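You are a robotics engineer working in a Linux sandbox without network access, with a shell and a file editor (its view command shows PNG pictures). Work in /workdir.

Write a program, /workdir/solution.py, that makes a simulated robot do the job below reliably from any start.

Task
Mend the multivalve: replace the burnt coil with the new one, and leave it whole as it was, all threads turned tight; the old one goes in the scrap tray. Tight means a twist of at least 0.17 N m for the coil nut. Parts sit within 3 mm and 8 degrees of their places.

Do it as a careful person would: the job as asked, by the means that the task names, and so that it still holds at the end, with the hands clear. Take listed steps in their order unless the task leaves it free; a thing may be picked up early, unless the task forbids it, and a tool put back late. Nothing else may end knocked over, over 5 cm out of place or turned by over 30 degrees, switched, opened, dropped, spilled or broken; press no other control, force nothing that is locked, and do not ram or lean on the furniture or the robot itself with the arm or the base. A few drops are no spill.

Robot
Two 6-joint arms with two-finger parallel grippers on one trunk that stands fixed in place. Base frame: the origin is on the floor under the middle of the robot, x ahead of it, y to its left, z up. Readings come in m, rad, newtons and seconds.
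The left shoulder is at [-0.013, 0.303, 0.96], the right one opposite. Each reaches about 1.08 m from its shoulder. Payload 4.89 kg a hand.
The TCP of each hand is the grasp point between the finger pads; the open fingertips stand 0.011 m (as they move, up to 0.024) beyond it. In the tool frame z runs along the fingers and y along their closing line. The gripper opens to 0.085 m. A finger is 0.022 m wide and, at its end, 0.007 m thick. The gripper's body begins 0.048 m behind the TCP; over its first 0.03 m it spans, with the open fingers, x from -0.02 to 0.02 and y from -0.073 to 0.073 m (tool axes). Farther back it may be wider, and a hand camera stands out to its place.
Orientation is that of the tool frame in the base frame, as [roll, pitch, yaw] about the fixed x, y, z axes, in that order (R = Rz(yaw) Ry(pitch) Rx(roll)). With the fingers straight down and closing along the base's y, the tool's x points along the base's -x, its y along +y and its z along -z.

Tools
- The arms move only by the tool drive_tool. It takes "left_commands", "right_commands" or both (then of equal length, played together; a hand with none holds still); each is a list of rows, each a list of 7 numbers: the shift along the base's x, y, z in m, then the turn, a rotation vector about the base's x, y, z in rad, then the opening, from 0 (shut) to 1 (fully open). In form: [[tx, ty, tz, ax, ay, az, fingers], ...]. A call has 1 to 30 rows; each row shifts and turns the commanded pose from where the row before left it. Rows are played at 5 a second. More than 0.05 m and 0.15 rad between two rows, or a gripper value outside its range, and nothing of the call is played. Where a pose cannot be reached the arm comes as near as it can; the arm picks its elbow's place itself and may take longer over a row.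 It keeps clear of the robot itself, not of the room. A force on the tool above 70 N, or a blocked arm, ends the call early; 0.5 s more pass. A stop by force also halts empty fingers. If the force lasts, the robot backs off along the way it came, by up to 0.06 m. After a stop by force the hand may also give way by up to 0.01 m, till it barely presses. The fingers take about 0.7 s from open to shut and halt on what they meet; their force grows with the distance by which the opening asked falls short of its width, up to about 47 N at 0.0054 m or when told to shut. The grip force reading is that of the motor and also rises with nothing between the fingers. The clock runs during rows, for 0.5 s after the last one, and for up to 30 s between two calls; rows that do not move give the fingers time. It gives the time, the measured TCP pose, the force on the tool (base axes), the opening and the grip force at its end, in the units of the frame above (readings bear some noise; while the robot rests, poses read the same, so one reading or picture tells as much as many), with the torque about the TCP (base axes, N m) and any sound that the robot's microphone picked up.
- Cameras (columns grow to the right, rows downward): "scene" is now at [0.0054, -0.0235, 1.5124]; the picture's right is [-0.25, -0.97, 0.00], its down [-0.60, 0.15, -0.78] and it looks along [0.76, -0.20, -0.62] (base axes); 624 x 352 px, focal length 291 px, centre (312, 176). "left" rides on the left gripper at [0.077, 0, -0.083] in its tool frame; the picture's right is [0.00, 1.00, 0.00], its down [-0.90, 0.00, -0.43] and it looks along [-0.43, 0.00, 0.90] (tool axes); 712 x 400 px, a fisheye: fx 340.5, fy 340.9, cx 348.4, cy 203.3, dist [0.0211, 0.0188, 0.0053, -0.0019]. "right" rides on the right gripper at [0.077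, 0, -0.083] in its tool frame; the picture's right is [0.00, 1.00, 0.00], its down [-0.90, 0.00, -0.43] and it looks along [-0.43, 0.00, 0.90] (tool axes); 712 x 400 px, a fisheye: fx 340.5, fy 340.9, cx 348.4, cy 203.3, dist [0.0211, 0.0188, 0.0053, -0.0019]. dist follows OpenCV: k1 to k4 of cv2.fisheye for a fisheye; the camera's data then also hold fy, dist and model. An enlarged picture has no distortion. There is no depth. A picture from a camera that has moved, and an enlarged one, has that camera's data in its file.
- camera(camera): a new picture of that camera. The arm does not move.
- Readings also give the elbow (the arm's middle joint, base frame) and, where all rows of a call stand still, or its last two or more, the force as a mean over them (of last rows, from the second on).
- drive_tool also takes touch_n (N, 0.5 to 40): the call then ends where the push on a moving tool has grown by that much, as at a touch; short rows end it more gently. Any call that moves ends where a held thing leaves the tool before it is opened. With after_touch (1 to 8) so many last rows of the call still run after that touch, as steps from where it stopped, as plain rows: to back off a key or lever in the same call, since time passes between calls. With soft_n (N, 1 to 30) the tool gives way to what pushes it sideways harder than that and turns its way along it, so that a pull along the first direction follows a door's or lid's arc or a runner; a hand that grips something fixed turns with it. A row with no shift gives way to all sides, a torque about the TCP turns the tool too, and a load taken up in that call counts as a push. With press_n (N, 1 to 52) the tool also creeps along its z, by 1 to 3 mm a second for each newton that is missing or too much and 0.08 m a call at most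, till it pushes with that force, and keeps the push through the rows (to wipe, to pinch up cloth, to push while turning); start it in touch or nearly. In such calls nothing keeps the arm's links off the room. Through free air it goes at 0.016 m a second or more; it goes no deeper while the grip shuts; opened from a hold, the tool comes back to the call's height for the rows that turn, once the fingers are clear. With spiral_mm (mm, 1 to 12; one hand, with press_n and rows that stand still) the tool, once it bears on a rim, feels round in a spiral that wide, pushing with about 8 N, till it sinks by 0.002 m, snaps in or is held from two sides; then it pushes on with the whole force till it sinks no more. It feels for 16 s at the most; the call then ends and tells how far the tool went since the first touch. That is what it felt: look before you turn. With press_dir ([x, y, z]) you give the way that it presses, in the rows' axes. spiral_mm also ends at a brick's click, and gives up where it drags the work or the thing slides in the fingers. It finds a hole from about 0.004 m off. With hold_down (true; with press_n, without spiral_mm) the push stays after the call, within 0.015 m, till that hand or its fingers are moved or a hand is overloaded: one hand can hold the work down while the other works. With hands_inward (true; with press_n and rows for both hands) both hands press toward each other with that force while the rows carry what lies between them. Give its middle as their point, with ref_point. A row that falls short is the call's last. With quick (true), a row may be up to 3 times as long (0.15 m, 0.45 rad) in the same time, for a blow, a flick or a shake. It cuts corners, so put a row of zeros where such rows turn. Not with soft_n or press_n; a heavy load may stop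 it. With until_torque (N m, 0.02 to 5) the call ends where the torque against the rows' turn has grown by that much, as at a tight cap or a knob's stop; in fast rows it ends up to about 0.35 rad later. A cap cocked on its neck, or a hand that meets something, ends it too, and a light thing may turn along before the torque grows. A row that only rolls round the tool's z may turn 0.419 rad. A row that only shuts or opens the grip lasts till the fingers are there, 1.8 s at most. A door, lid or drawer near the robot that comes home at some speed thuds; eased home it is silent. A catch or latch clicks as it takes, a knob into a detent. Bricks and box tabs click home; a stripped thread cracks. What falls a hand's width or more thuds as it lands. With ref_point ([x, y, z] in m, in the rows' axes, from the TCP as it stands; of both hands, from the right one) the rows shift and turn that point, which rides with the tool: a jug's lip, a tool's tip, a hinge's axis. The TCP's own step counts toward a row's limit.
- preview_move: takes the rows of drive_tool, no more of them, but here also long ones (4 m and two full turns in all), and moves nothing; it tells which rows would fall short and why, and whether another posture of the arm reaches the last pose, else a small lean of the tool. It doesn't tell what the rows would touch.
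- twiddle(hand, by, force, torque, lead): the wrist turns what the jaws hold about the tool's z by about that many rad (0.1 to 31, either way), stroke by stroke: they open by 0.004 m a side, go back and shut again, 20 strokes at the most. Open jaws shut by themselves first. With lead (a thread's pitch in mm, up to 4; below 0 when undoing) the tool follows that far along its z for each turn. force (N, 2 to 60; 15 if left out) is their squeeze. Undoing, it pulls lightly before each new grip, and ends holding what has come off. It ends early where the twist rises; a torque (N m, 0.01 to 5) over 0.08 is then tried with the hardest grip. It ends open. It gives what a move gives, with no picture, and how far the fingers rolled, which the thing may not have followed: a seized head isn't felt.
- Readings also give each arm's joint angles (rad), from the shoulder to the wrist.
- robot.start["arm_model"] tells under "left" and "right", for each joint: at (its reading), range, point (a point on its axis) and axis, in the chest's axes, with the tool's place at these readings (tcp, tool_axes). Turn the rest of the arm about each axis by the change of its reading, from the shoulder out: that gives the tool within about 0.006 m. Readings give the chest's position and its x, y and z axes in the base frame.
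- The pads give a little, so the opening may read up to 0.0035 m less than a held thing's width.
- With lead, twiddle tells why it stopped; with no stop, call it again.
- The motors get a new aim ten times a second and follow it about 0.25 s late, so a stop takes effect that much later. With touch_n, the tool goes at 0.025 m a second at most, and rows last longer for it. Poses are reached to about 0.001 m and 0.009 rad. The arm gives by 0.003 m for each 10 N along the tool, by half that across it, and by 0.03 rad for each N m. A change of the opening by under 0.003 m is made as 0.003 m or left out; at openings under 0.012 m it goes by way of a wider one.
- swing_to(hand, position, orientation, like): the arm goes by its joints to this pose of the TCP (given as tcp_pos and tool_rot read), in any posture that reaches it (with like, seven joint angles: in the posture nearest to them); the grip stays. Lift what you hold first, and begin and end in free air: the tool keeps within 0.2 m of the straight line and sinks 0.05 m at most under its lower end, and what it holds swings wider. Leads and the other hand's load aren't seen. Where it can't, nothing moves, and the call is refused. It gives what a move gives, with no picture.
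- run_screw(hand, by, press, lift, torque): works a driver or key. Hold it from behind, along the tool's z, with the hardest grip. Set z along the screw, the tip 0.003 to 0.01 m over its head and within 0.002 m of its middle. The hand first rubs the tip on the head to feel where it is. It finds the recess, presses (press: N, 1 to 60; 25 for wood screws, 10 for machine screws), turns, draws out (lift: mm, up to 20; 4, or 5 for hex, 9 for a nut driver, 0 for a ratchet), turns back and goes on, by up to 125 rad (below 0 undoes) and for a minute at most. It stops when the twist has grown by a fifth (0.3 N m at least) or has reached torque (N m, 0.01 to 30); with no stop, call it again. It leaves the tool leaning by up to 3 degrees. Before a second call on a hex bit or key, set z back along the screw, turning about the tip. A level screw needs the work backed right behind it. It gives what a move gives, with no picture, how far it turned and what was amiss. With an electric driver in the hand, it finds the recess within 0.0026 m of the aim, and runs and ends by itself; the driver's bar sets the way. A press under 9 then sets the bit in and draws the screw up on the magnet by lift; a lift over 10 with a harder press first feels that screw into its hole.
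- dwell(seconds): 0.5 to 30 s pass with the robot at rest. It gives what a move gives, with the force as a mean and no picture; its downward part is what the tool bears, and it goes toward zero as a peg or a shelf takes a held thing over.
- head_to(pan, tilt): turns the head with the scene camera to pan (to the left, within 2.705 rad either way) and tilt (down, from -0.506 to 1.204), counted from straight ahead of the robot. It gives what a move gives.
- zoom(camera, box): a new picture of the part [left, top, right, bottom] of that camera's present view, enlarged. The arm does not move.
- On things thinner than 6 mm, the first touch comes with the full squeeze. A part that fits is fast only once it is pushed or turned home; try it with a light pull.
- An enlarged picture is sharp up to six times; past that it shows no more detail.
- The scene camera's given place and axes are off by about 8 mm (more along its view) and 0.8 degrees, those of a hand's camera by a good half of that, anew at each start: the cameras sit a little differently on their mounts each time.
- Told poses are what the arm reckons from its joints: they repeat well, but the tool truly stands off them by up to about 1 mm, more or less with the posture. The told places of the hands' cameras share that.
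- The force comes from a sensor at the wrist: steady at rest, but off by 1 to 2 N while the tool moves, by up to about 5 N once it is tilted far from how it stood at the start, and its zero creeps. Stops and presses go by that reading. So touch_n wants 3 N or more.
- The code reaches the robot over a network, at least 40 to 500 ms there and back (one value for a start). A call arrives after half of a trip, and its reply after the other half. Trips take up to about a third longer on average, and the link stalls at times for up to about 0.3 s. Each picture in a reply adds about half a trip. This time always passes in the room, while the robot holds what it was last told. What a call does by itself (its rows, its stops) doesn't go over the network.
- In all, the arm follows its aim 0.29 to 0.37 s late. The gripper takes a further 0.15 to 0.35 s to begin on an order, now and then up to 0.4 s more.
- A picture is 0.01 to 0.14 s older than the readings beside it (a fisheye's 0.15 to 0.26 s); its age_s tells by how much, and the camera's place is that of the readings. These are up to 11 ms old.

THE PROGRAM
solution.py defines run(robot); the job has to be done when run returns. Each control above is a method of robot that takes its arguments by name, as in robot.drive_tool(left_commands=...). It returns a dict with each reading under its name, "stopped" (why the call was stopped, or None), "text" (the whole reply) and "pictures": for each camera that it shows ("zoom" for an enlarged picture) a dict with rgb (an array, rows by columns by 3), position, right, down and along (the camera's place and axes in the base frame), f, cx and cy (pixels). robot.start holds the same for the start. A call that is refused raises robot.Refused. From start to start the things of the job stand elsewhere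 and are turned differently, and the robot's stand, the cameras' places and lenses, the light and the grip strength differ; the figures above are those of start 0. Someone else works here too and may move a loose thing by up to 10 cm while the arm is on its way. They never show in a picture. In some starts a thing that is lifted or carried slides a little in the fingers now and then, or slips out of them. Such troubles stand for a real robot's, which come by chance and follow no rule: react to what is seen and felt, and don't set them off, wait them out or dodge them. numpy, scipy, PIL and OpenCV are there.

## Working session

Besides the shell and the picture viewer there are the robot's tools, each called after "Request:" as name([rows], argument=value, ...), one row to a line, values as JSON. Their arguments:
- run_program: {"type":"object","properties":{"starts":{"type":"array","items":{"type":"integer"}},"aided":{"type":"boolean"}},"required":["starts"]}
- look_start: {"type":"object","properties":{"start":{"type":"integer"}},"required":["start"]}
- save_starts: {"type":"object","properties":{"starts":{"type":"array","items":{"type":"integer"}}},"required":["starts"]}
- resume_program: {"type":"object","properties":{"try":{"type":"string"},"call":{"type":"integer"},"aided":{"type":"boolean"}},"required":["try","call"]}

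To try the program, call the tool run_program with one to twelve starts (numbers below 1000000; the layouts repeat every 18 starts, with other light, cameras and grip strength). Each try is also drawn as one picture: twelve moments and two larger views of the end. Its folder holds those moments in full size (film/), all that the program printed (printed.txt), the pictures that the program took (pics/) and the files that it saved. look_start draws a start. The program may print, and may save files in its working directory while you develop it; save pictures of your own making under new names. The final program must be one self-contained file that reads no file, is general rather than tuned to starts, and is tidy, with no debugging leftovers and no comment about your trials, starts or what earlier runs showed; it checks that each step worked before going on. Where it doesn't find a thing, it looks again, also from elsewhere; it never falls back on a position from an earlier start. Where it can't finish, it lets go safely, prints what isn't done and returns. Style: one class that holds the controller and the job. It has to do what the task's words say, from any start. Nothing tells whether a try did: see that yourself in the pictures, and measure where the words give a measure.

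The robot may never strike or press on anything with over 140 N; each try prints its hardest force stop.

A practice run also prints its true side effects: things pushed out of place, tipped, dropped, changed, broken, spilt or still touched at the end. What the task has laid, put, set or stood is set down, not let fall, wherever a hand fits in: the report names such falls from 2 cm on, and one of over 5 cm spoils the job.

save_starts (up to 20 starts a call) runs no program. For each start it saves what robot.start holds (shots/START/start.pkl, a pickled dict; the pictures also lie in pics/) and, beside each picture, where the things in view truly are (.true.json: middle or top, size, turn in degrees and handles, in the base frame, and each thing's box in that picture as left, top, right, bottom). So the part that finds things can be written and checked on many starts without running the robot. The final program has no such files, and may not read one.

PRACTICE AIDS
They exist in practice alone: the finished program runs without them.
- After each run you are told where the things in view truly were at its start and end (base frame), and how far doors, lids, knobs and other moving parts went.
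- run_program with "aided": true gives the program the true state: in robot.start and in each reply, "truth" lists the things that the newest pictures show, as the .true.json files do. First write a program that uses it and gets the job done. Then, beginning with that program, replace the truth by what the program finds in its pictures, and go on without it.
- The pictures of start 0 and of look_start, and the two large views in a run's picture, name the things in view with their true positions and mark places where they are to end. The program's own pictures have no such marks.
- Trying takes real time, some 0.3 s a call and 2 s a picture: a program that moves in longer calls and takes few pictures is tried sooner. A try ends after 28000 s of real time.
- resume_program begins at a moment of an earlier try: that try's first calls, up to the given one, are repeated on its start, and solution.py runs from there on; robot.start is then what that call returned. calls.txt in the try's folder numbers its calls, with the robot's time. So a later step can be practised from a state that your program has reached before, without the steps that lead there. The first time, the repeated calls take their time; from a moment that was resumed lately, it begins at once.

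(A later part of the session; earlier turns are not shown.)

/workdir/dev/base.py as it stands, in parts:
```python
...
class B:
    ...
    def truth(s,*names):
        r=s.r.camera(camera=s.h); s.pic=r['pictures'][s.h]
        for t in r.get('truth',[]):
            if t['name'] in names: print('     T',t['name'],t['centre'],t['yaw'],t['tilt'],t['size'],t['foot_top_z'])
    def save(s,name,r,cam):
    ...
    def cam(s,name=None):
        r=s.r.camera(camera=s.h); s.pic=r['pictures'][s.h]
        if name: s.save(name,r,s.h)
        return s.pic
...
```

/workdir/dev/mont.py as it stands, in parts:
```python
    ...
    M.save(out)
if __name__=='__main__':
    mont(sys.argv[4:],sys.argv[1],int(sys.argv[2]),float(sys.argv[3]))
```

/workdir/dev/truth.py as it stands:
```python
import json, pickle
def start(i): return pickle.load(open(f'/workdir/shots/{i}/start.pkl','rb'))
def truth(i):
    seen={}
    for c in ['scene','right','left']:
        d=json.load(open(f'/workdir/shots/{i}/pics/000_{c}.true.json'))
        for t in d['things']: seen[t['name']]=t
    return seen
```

View /workdir/dev/a.png

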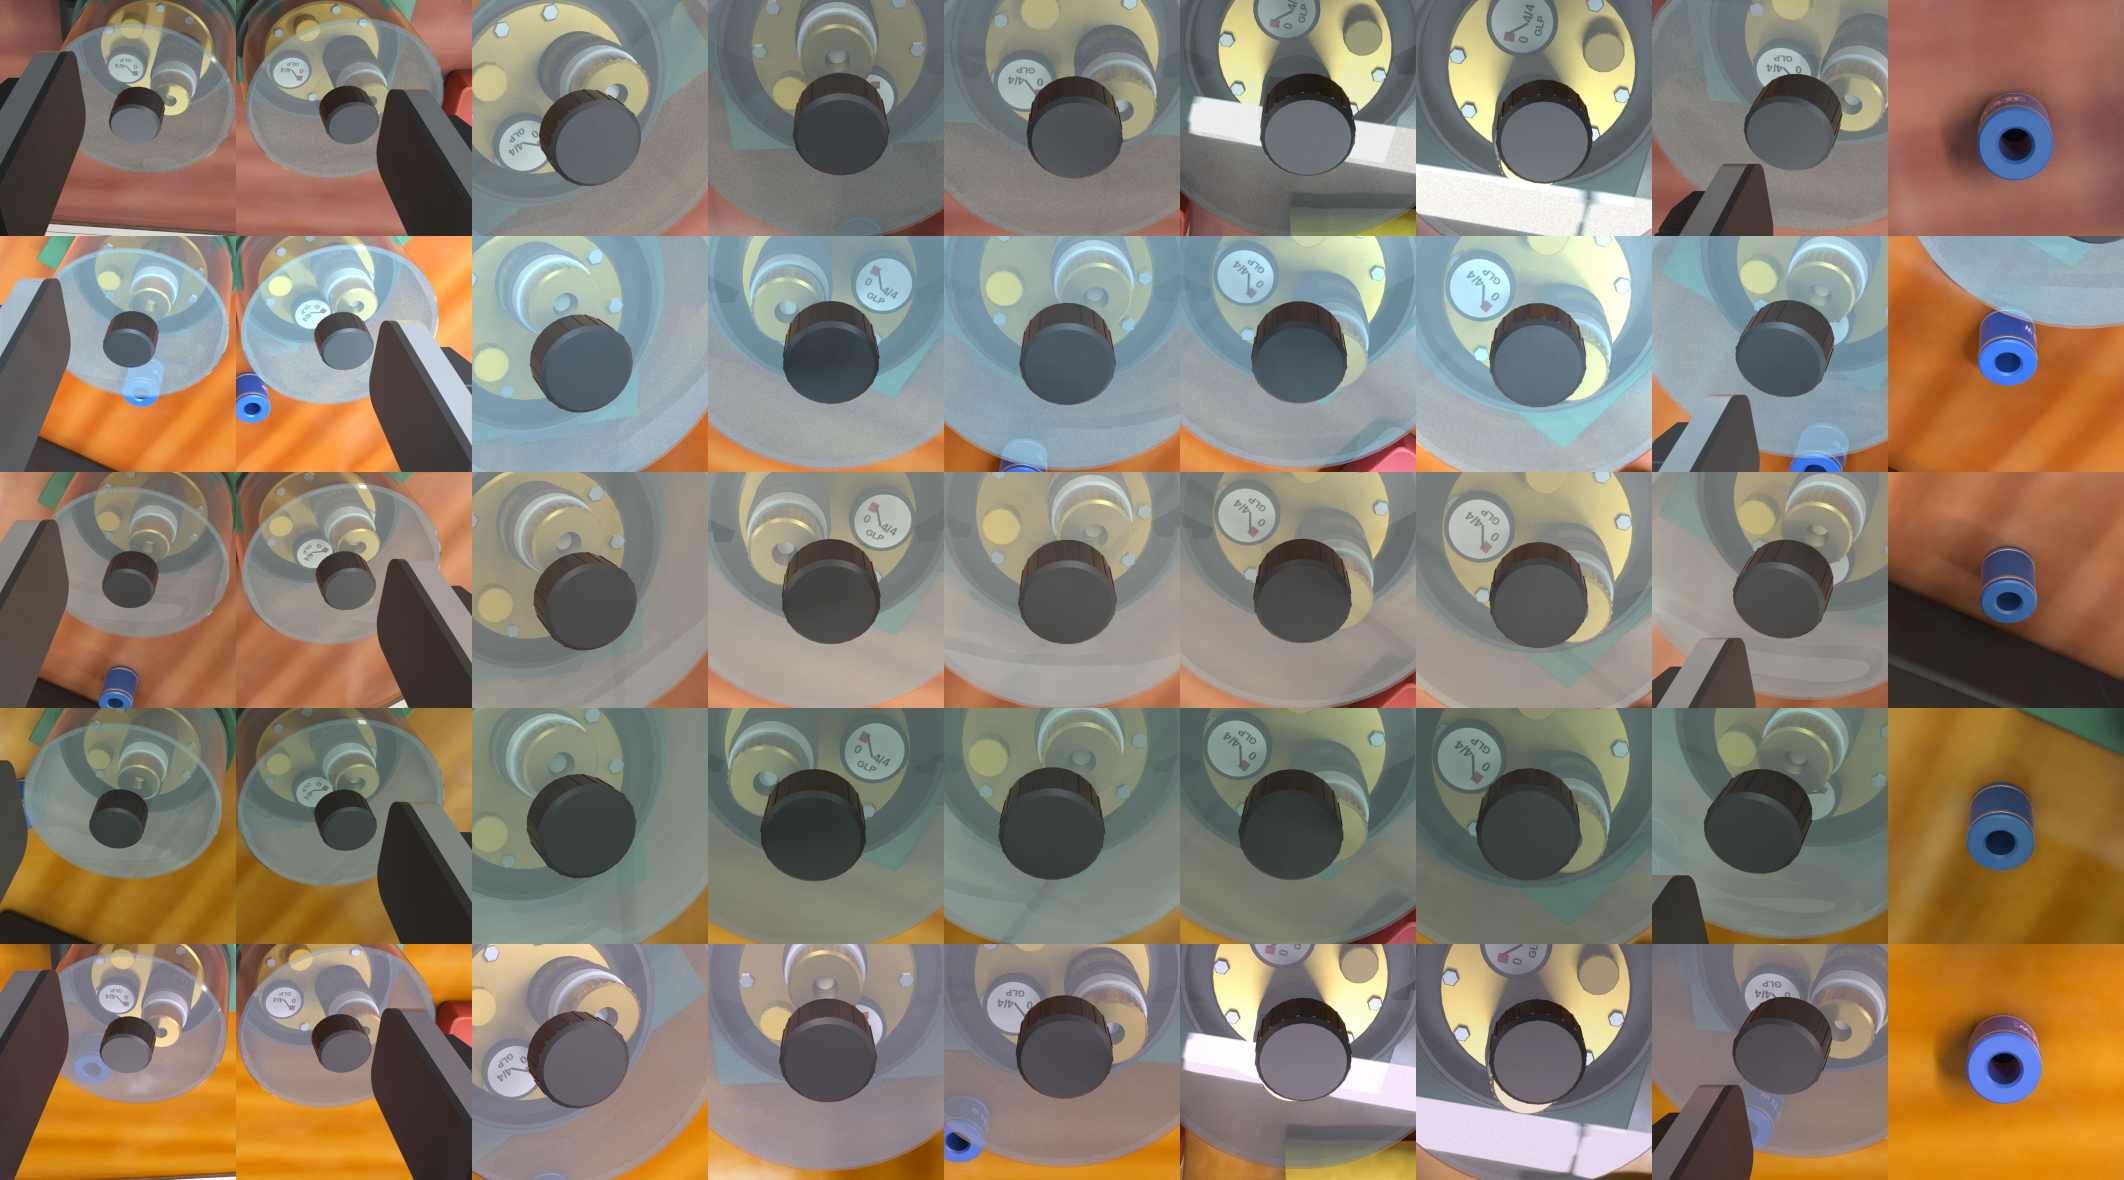

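```bash
cd /workdir; ls runs/00[3-9]_start1/*.pkl runs/010_start1/*.pkl 2>/dev/null | tr '\n' ' '; python3 - <<'E'
import pickle,cv2,numpy as np,glob
fs=sorted(glob.glob('runs/00[4-7]_start1/*.pkl'))
ims=[]
for f in fs:
    p=pickle.load(open(f,'rb'))
    if p.get('model')=='fisheye': continue
    im=cv2.resize(np.ascontiguousarray(p['rgb'][:,:,::-1]),(300,300),interpolation=cv2.INTER_AREA)
    cv2.putText(im,f[5:8]+f.split('/')[-1],(2,14),0,0.5,(0,255,255),1)
    ims.append(im)
print(len(ims))
while len(ims)%7: ims.append(np.zeros_like(ims[0]))
cv2.imwrite('dev/a.png',np.vstack([np.hstack(ims[i:i+7]) for i in range(0,len(ims),7)]))
E
```

```text
runs/003_start1/a0.pkl runs/003_start1/a1.pkl runs/003_start1/a2.pkl runs/003_start1/a3.pkl runs/003_start1/a4.pkl runs/003_start1/a5.pkl runs/003_start1/a6.pkl runs/003_start1/a7.pkl runs/003_start1/a8.pkl runs/003_start1/a9.pkl runs/004_start1/a0.pkl runs/004_start1/a1.pkl runs/004_start1/a2.pkl runs/004_start1/a3.pkl runs/004_start1/a4.pkl runs/004_start1/a5.pkl runs/005_start1/a10.pkl runs/005_start1/a11.pkl runs/005_start1/a12.pkl runs/005_start1/a7.pkl runs/005_start1/a8.pkl runs/005_start1/a9.pkl runs/006_start1/a10.pkl runs/006_start1/a11.pkl runs/006_start1/a12.pkl runs/006_start1/a13.pkl runs/006_start1/a14.pkl runs/006_start1/a15.pkl runs/006_start1/a16.pkl runs/006_start1/a17.pkl runs/006_start1/a18.pkl runs/006_start1/burnt_coil.pkl runs/006_start1/coil_nut.pkl runs/006_start1/sealing_collar.pkl runs/007_start1/coil.pkl runs/007_start1/coil_nut.pkl runs/007_start1/held_coil.pkl runs/007_start1/held_coil_nut.pkl runs/007_start1/held_sealing_collar.pkl runs/007_start1/nut_on.pkl runs/007_start1/sealing_collar.pkl 25
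```

View /workdir/dev/a.png

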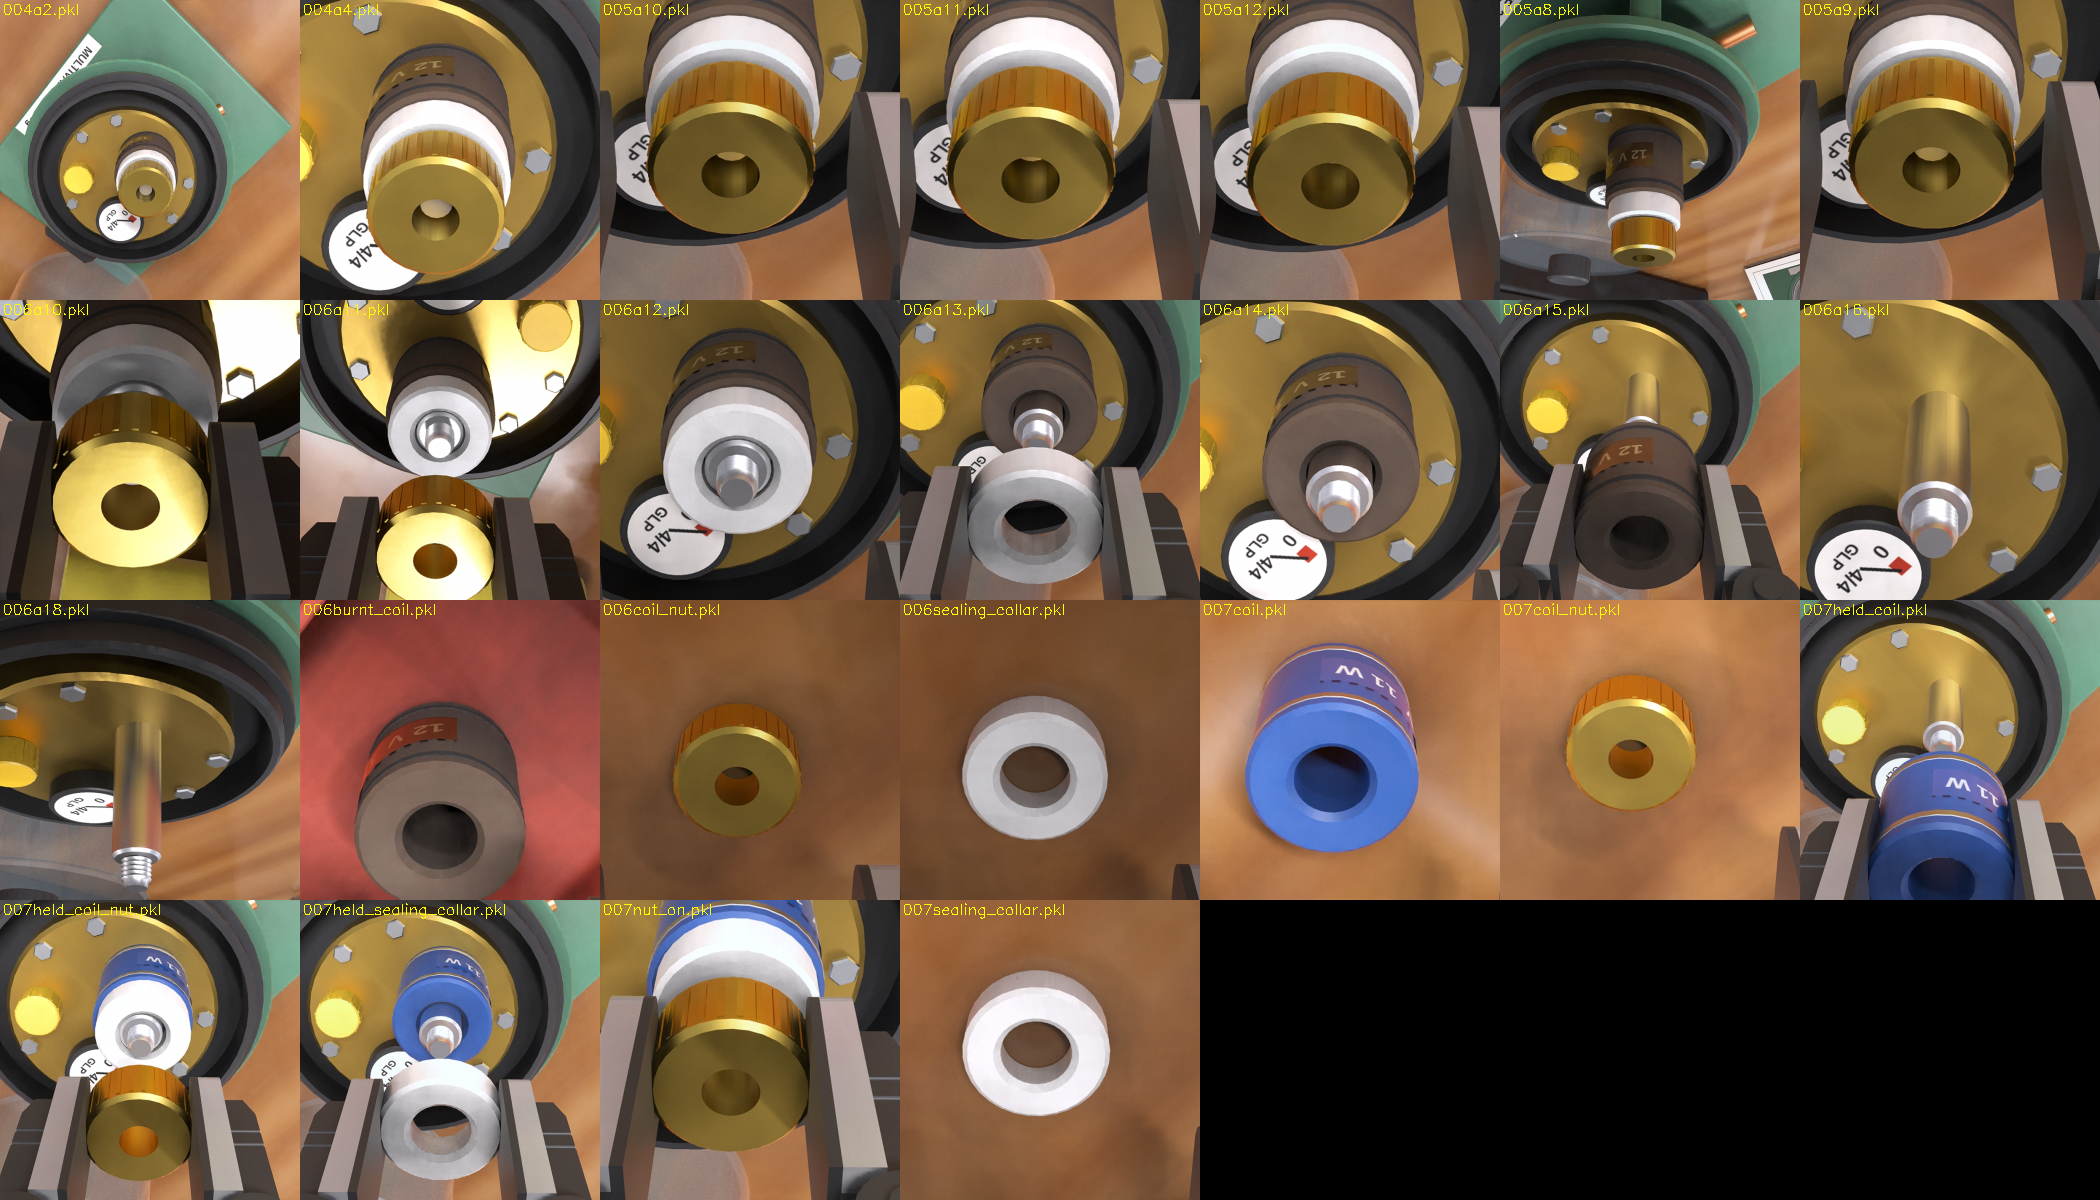

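```bash
cd /workdir; python3 - <<'E'
import sys; sys.path.insert(0,'dev')
import truth, numpy as np, json
s=truth.start(0)
print(json.dumps(s['arm_model'],default=lambda o:np.round(o,4).tolist())[:3000])
print([k for k in s.keys()])
sizes={}
for i in range(18):
    T=truth.truth(i)
    for n in ['coil','sealing collar','coil nut','housing lid','burnt coil','scrap tray','multivalve']:
        if n in T: sizes.setdefault(n,set()).add(tuple(T[n]['size']))
print(sizes)
print(sorted(truth.truth(1).keys()))
E
grep -n -i "preview" -r runs/*/printed.txt | head -5; grep -l preview dev/*.py
```

```text
{"left": {"at": [0.55449, 0.18972, 0.00017, 1.28369, 1.47376, 1.5701, 0.55484], "range": [[-2.96706, 2.96706], [-1.65806, 1.95477], [0.0, 0.0], [0.03491, 2.86234], [-1.15192, 4.76475], [-2.96706, 2.96706], [-3.05433, 3.05433]], "point": [[0.06, 0.42, 0.0], [-0.0126, 0.3027, 0.0], [-0.0126, 0.3027, 0.0], [0.1245, 0.3719, 0.4174], [0.4562, 0.1665, 0.4555], [0.3893, 0.0585, 0.4555], [0.4743, 0.0058, 0.3555]], "axis": [[0.0, 0.0, -1.0], [0.5265, 0.8502, 0.0], [0.0, 0.0, 0.0], [0.5265, 0.8502, 0.0], [-0.5265, -0.8502, 0.0], [0.8502, -0.5265, 0.0003], [0.0001, 0.0007, 1.0]], "slides": [false, false, false, false, false, false, false], "tcp": [0.4743, 0.0057, 0.2134], "tool_axes": [[-1.0, -0.0004, 0.0001], [-0.0004, 1.0, -0.0007], [-0.0001, -0.0007, -1.0]]}, "right": {"at": [-0.4962, -0.07924, 0.0, 1.6263, 1.54968, 1.5701, -0.4934], "range": [[-2.96706, 2.96706], [-1.65806, 1.95477], [0.0, 0.0], [0.03491, 2.86234], [-1.15192, 4.76475], [-2.96706, 2.96706], [-3.05433, 3.05433]], "point": [[0.06, -0.42, 0.0], [0.1257, -0.2986, 0.0], [0.1257, -0.2986, 0.0], [0.0337, -0.3978, 0.4237], [0.3783, -0.5844, 0.433], [0.4388, -0.4727, 0.433], [0.527, -0.5204, 0.3333]], "axis": [[0.0, 0.0, 1.0], [0.4761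, 0.8794, 0.0], [0.0, 0.0, 0.0], [0.4761, 0.8794, 0.0], [-0.4761, -0.8794, 0.0], [-0.8794, 0.4761, -0.0027], [0.0026, -0.0007, -1.0]], "slides": [false, false, false, false, false, false, false], "tcp": [0.5274, -0.5205, 0.1912], "tool_axes": [[-1.0, 0.0029, -0.0027], [0.0029, 1.0, -0.0007], [0.0026, -0.0007, -1.0]]}}
['stopped', 'text', 'time', 'left_tcp_pos', 'left_tool_rot', 'left_contact_force', 'left_moment', 'left_grip_width', 'left_grasp_force', 'left_joint angles', 'left_elbow', 'right_tcp_pos', 'right_tool_rot', 'right_contact_force', 'right_moment', 'right_grip_width', 'right_grasp_force', 'right_joint angles', 'right_elbow', 'chest position', 'chest axes', 'head pan, tilt', 'pictures', 'arm_model']
{'coil': {(0.032, 0.03, 0.03)}, 'housing lid': {(0.116, 0.116, 0.08)}, 'burnt coil': {(0.032, 0.03, 0.03)}, 'sealing collar': {(0.029, 0.028, 0.009)}, 'coil nut': {(0.025, 0.025, 0.012)}, 'scrap tray': {(0.11, 0.09, 0.025)}, 'multivalve': {(0.17, 0.14, 0.114)}}
['back turn key', 'burnt coil', 'coil', 'coil nut', 'duster', 'housing lid', 'next turn key', 'scrap', 'sealing collar', 'turn call box']
```

```bash
cd /workdir; cat > dev/vis.py <<'E'
import numpy as np, cv2
from collections import namedtuple
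from scipy.spatial.transform import Rotation
UP = np.array([0., 0., 1.])
def unit(v):
    return v / (np.linalg.norm(v, axis=-1, keepdims=True) + 1e-12)
def project(cam, points):
    d = np.asarray(points) - cam['position']
    x, y, z = d @ cam['right'], d @ cam['down'], d @ cam['along']
    if cam.get('model') == 'fisheye':
        r = np.hypot(x, y) + 1e-12
        t = np.arctan2(r, z)
        k = cam['dist']
        scale = t * (1 + k[0] * t**2 + k[1] * t**4 + k[2] * t**6 + k[3] * t**8) / r
    else:
        scale = 1 / np.maximum(z, 1e-6)
    return np.stack([cam['cx'] + cam['f'] * scale * x, cam['cy'] + cam.get('fy', cam['f']) * scale * y], -1)
def sample(image, pixels):
    flat = pixels.reshape(-1, pixels.shape[-2], 2).astype(np.float32)
    out = cv2.remap(image, flat, None, cv2.INTER_LINEAR)
    return out.reshape(pixels.shape[:-1] + image.shape[2:])
def edge_field(rgb, sharp=1.0, knee=1.5):
    img = cv2.GaussianBlur(np.sqrt(rgb.astype(np.float32)) * 16, (0, 0), sharp)
    gx, gy = cv2.Sobel(img, cv2.CV_32F, 1, 0) / 8, cv2.Sobel(img, cv2.CV_32F, 0, 1) / 8
    c, s = (gx * gx - gy * gy).mean(2), (2 * gx * gy).mean(2)
    m2 = np.hypot(c, s) + 1e-9
    m = np.sqrt(m2) * sharp
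    w = m / (m + knee) / m2
    return np.dstack([c * w, s * w])
E
cat > dev/t1.py <<'E'
import sys; sys.path.insert(0,'dev')
from vis import *
import pickle
from scipy.optimize import minimize
def ring_score(cam,F,c,r,th):
    P=c+r*np.stack([np.cos(th),np.sin(th),0*th],-1); T=np.stack([-np.sin(th),np.cos(th),0*th],-1)
    a=project(cam,P); t=unit(project(cam,P+1e-4*T)-a)
    v=sample(F,a[None])[0]
    return -(v[:,0]*(t[:,0]**2-t[:,1]**2)+v[:,1]*2*t[:,0]*t[:,1]).mean()
# r-z response map given a top-centre fitted on one circle
def rzmap(f,name,R0,z0,H,top=None):
    p=pickle.load(open(f,'rb')); F=edge_field(p['rgb'])
    t=[t for t in p['truth'] if t['name']==name][0]; c=np.array(t['centre']); c[2]=t['foot_top_z'][1]
    return p,F,c
if __name__=='__main__':
    ims=[]
    for f in ['runs/011_start0/z4.pkl','runs/011_start13/z5.pkl','runs/005_start1/a12.pkl','runs/006_start1/a12.pkl','runs/007_start1/coil.pkl','runs/006_start1/a16.pkl']:
        p=pickle.load(open(f,'rb')); F=edge_field(p['rgb']); m=np.hypot(F[...,0],F[...,1])
        ims.append(np.vstack([p['rgb'][:,:,::-1],np.repeat((m*255).astype(np.uint8)[...,None],3,2)]))
    cv2.imwrite('dev/a.png',np.hstack(ims[:3])); cv2.imwrite('dev/b.png',np.hstack(ims[3:]))
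E
python3 dev/t1.py
```

```text
(no output)
```

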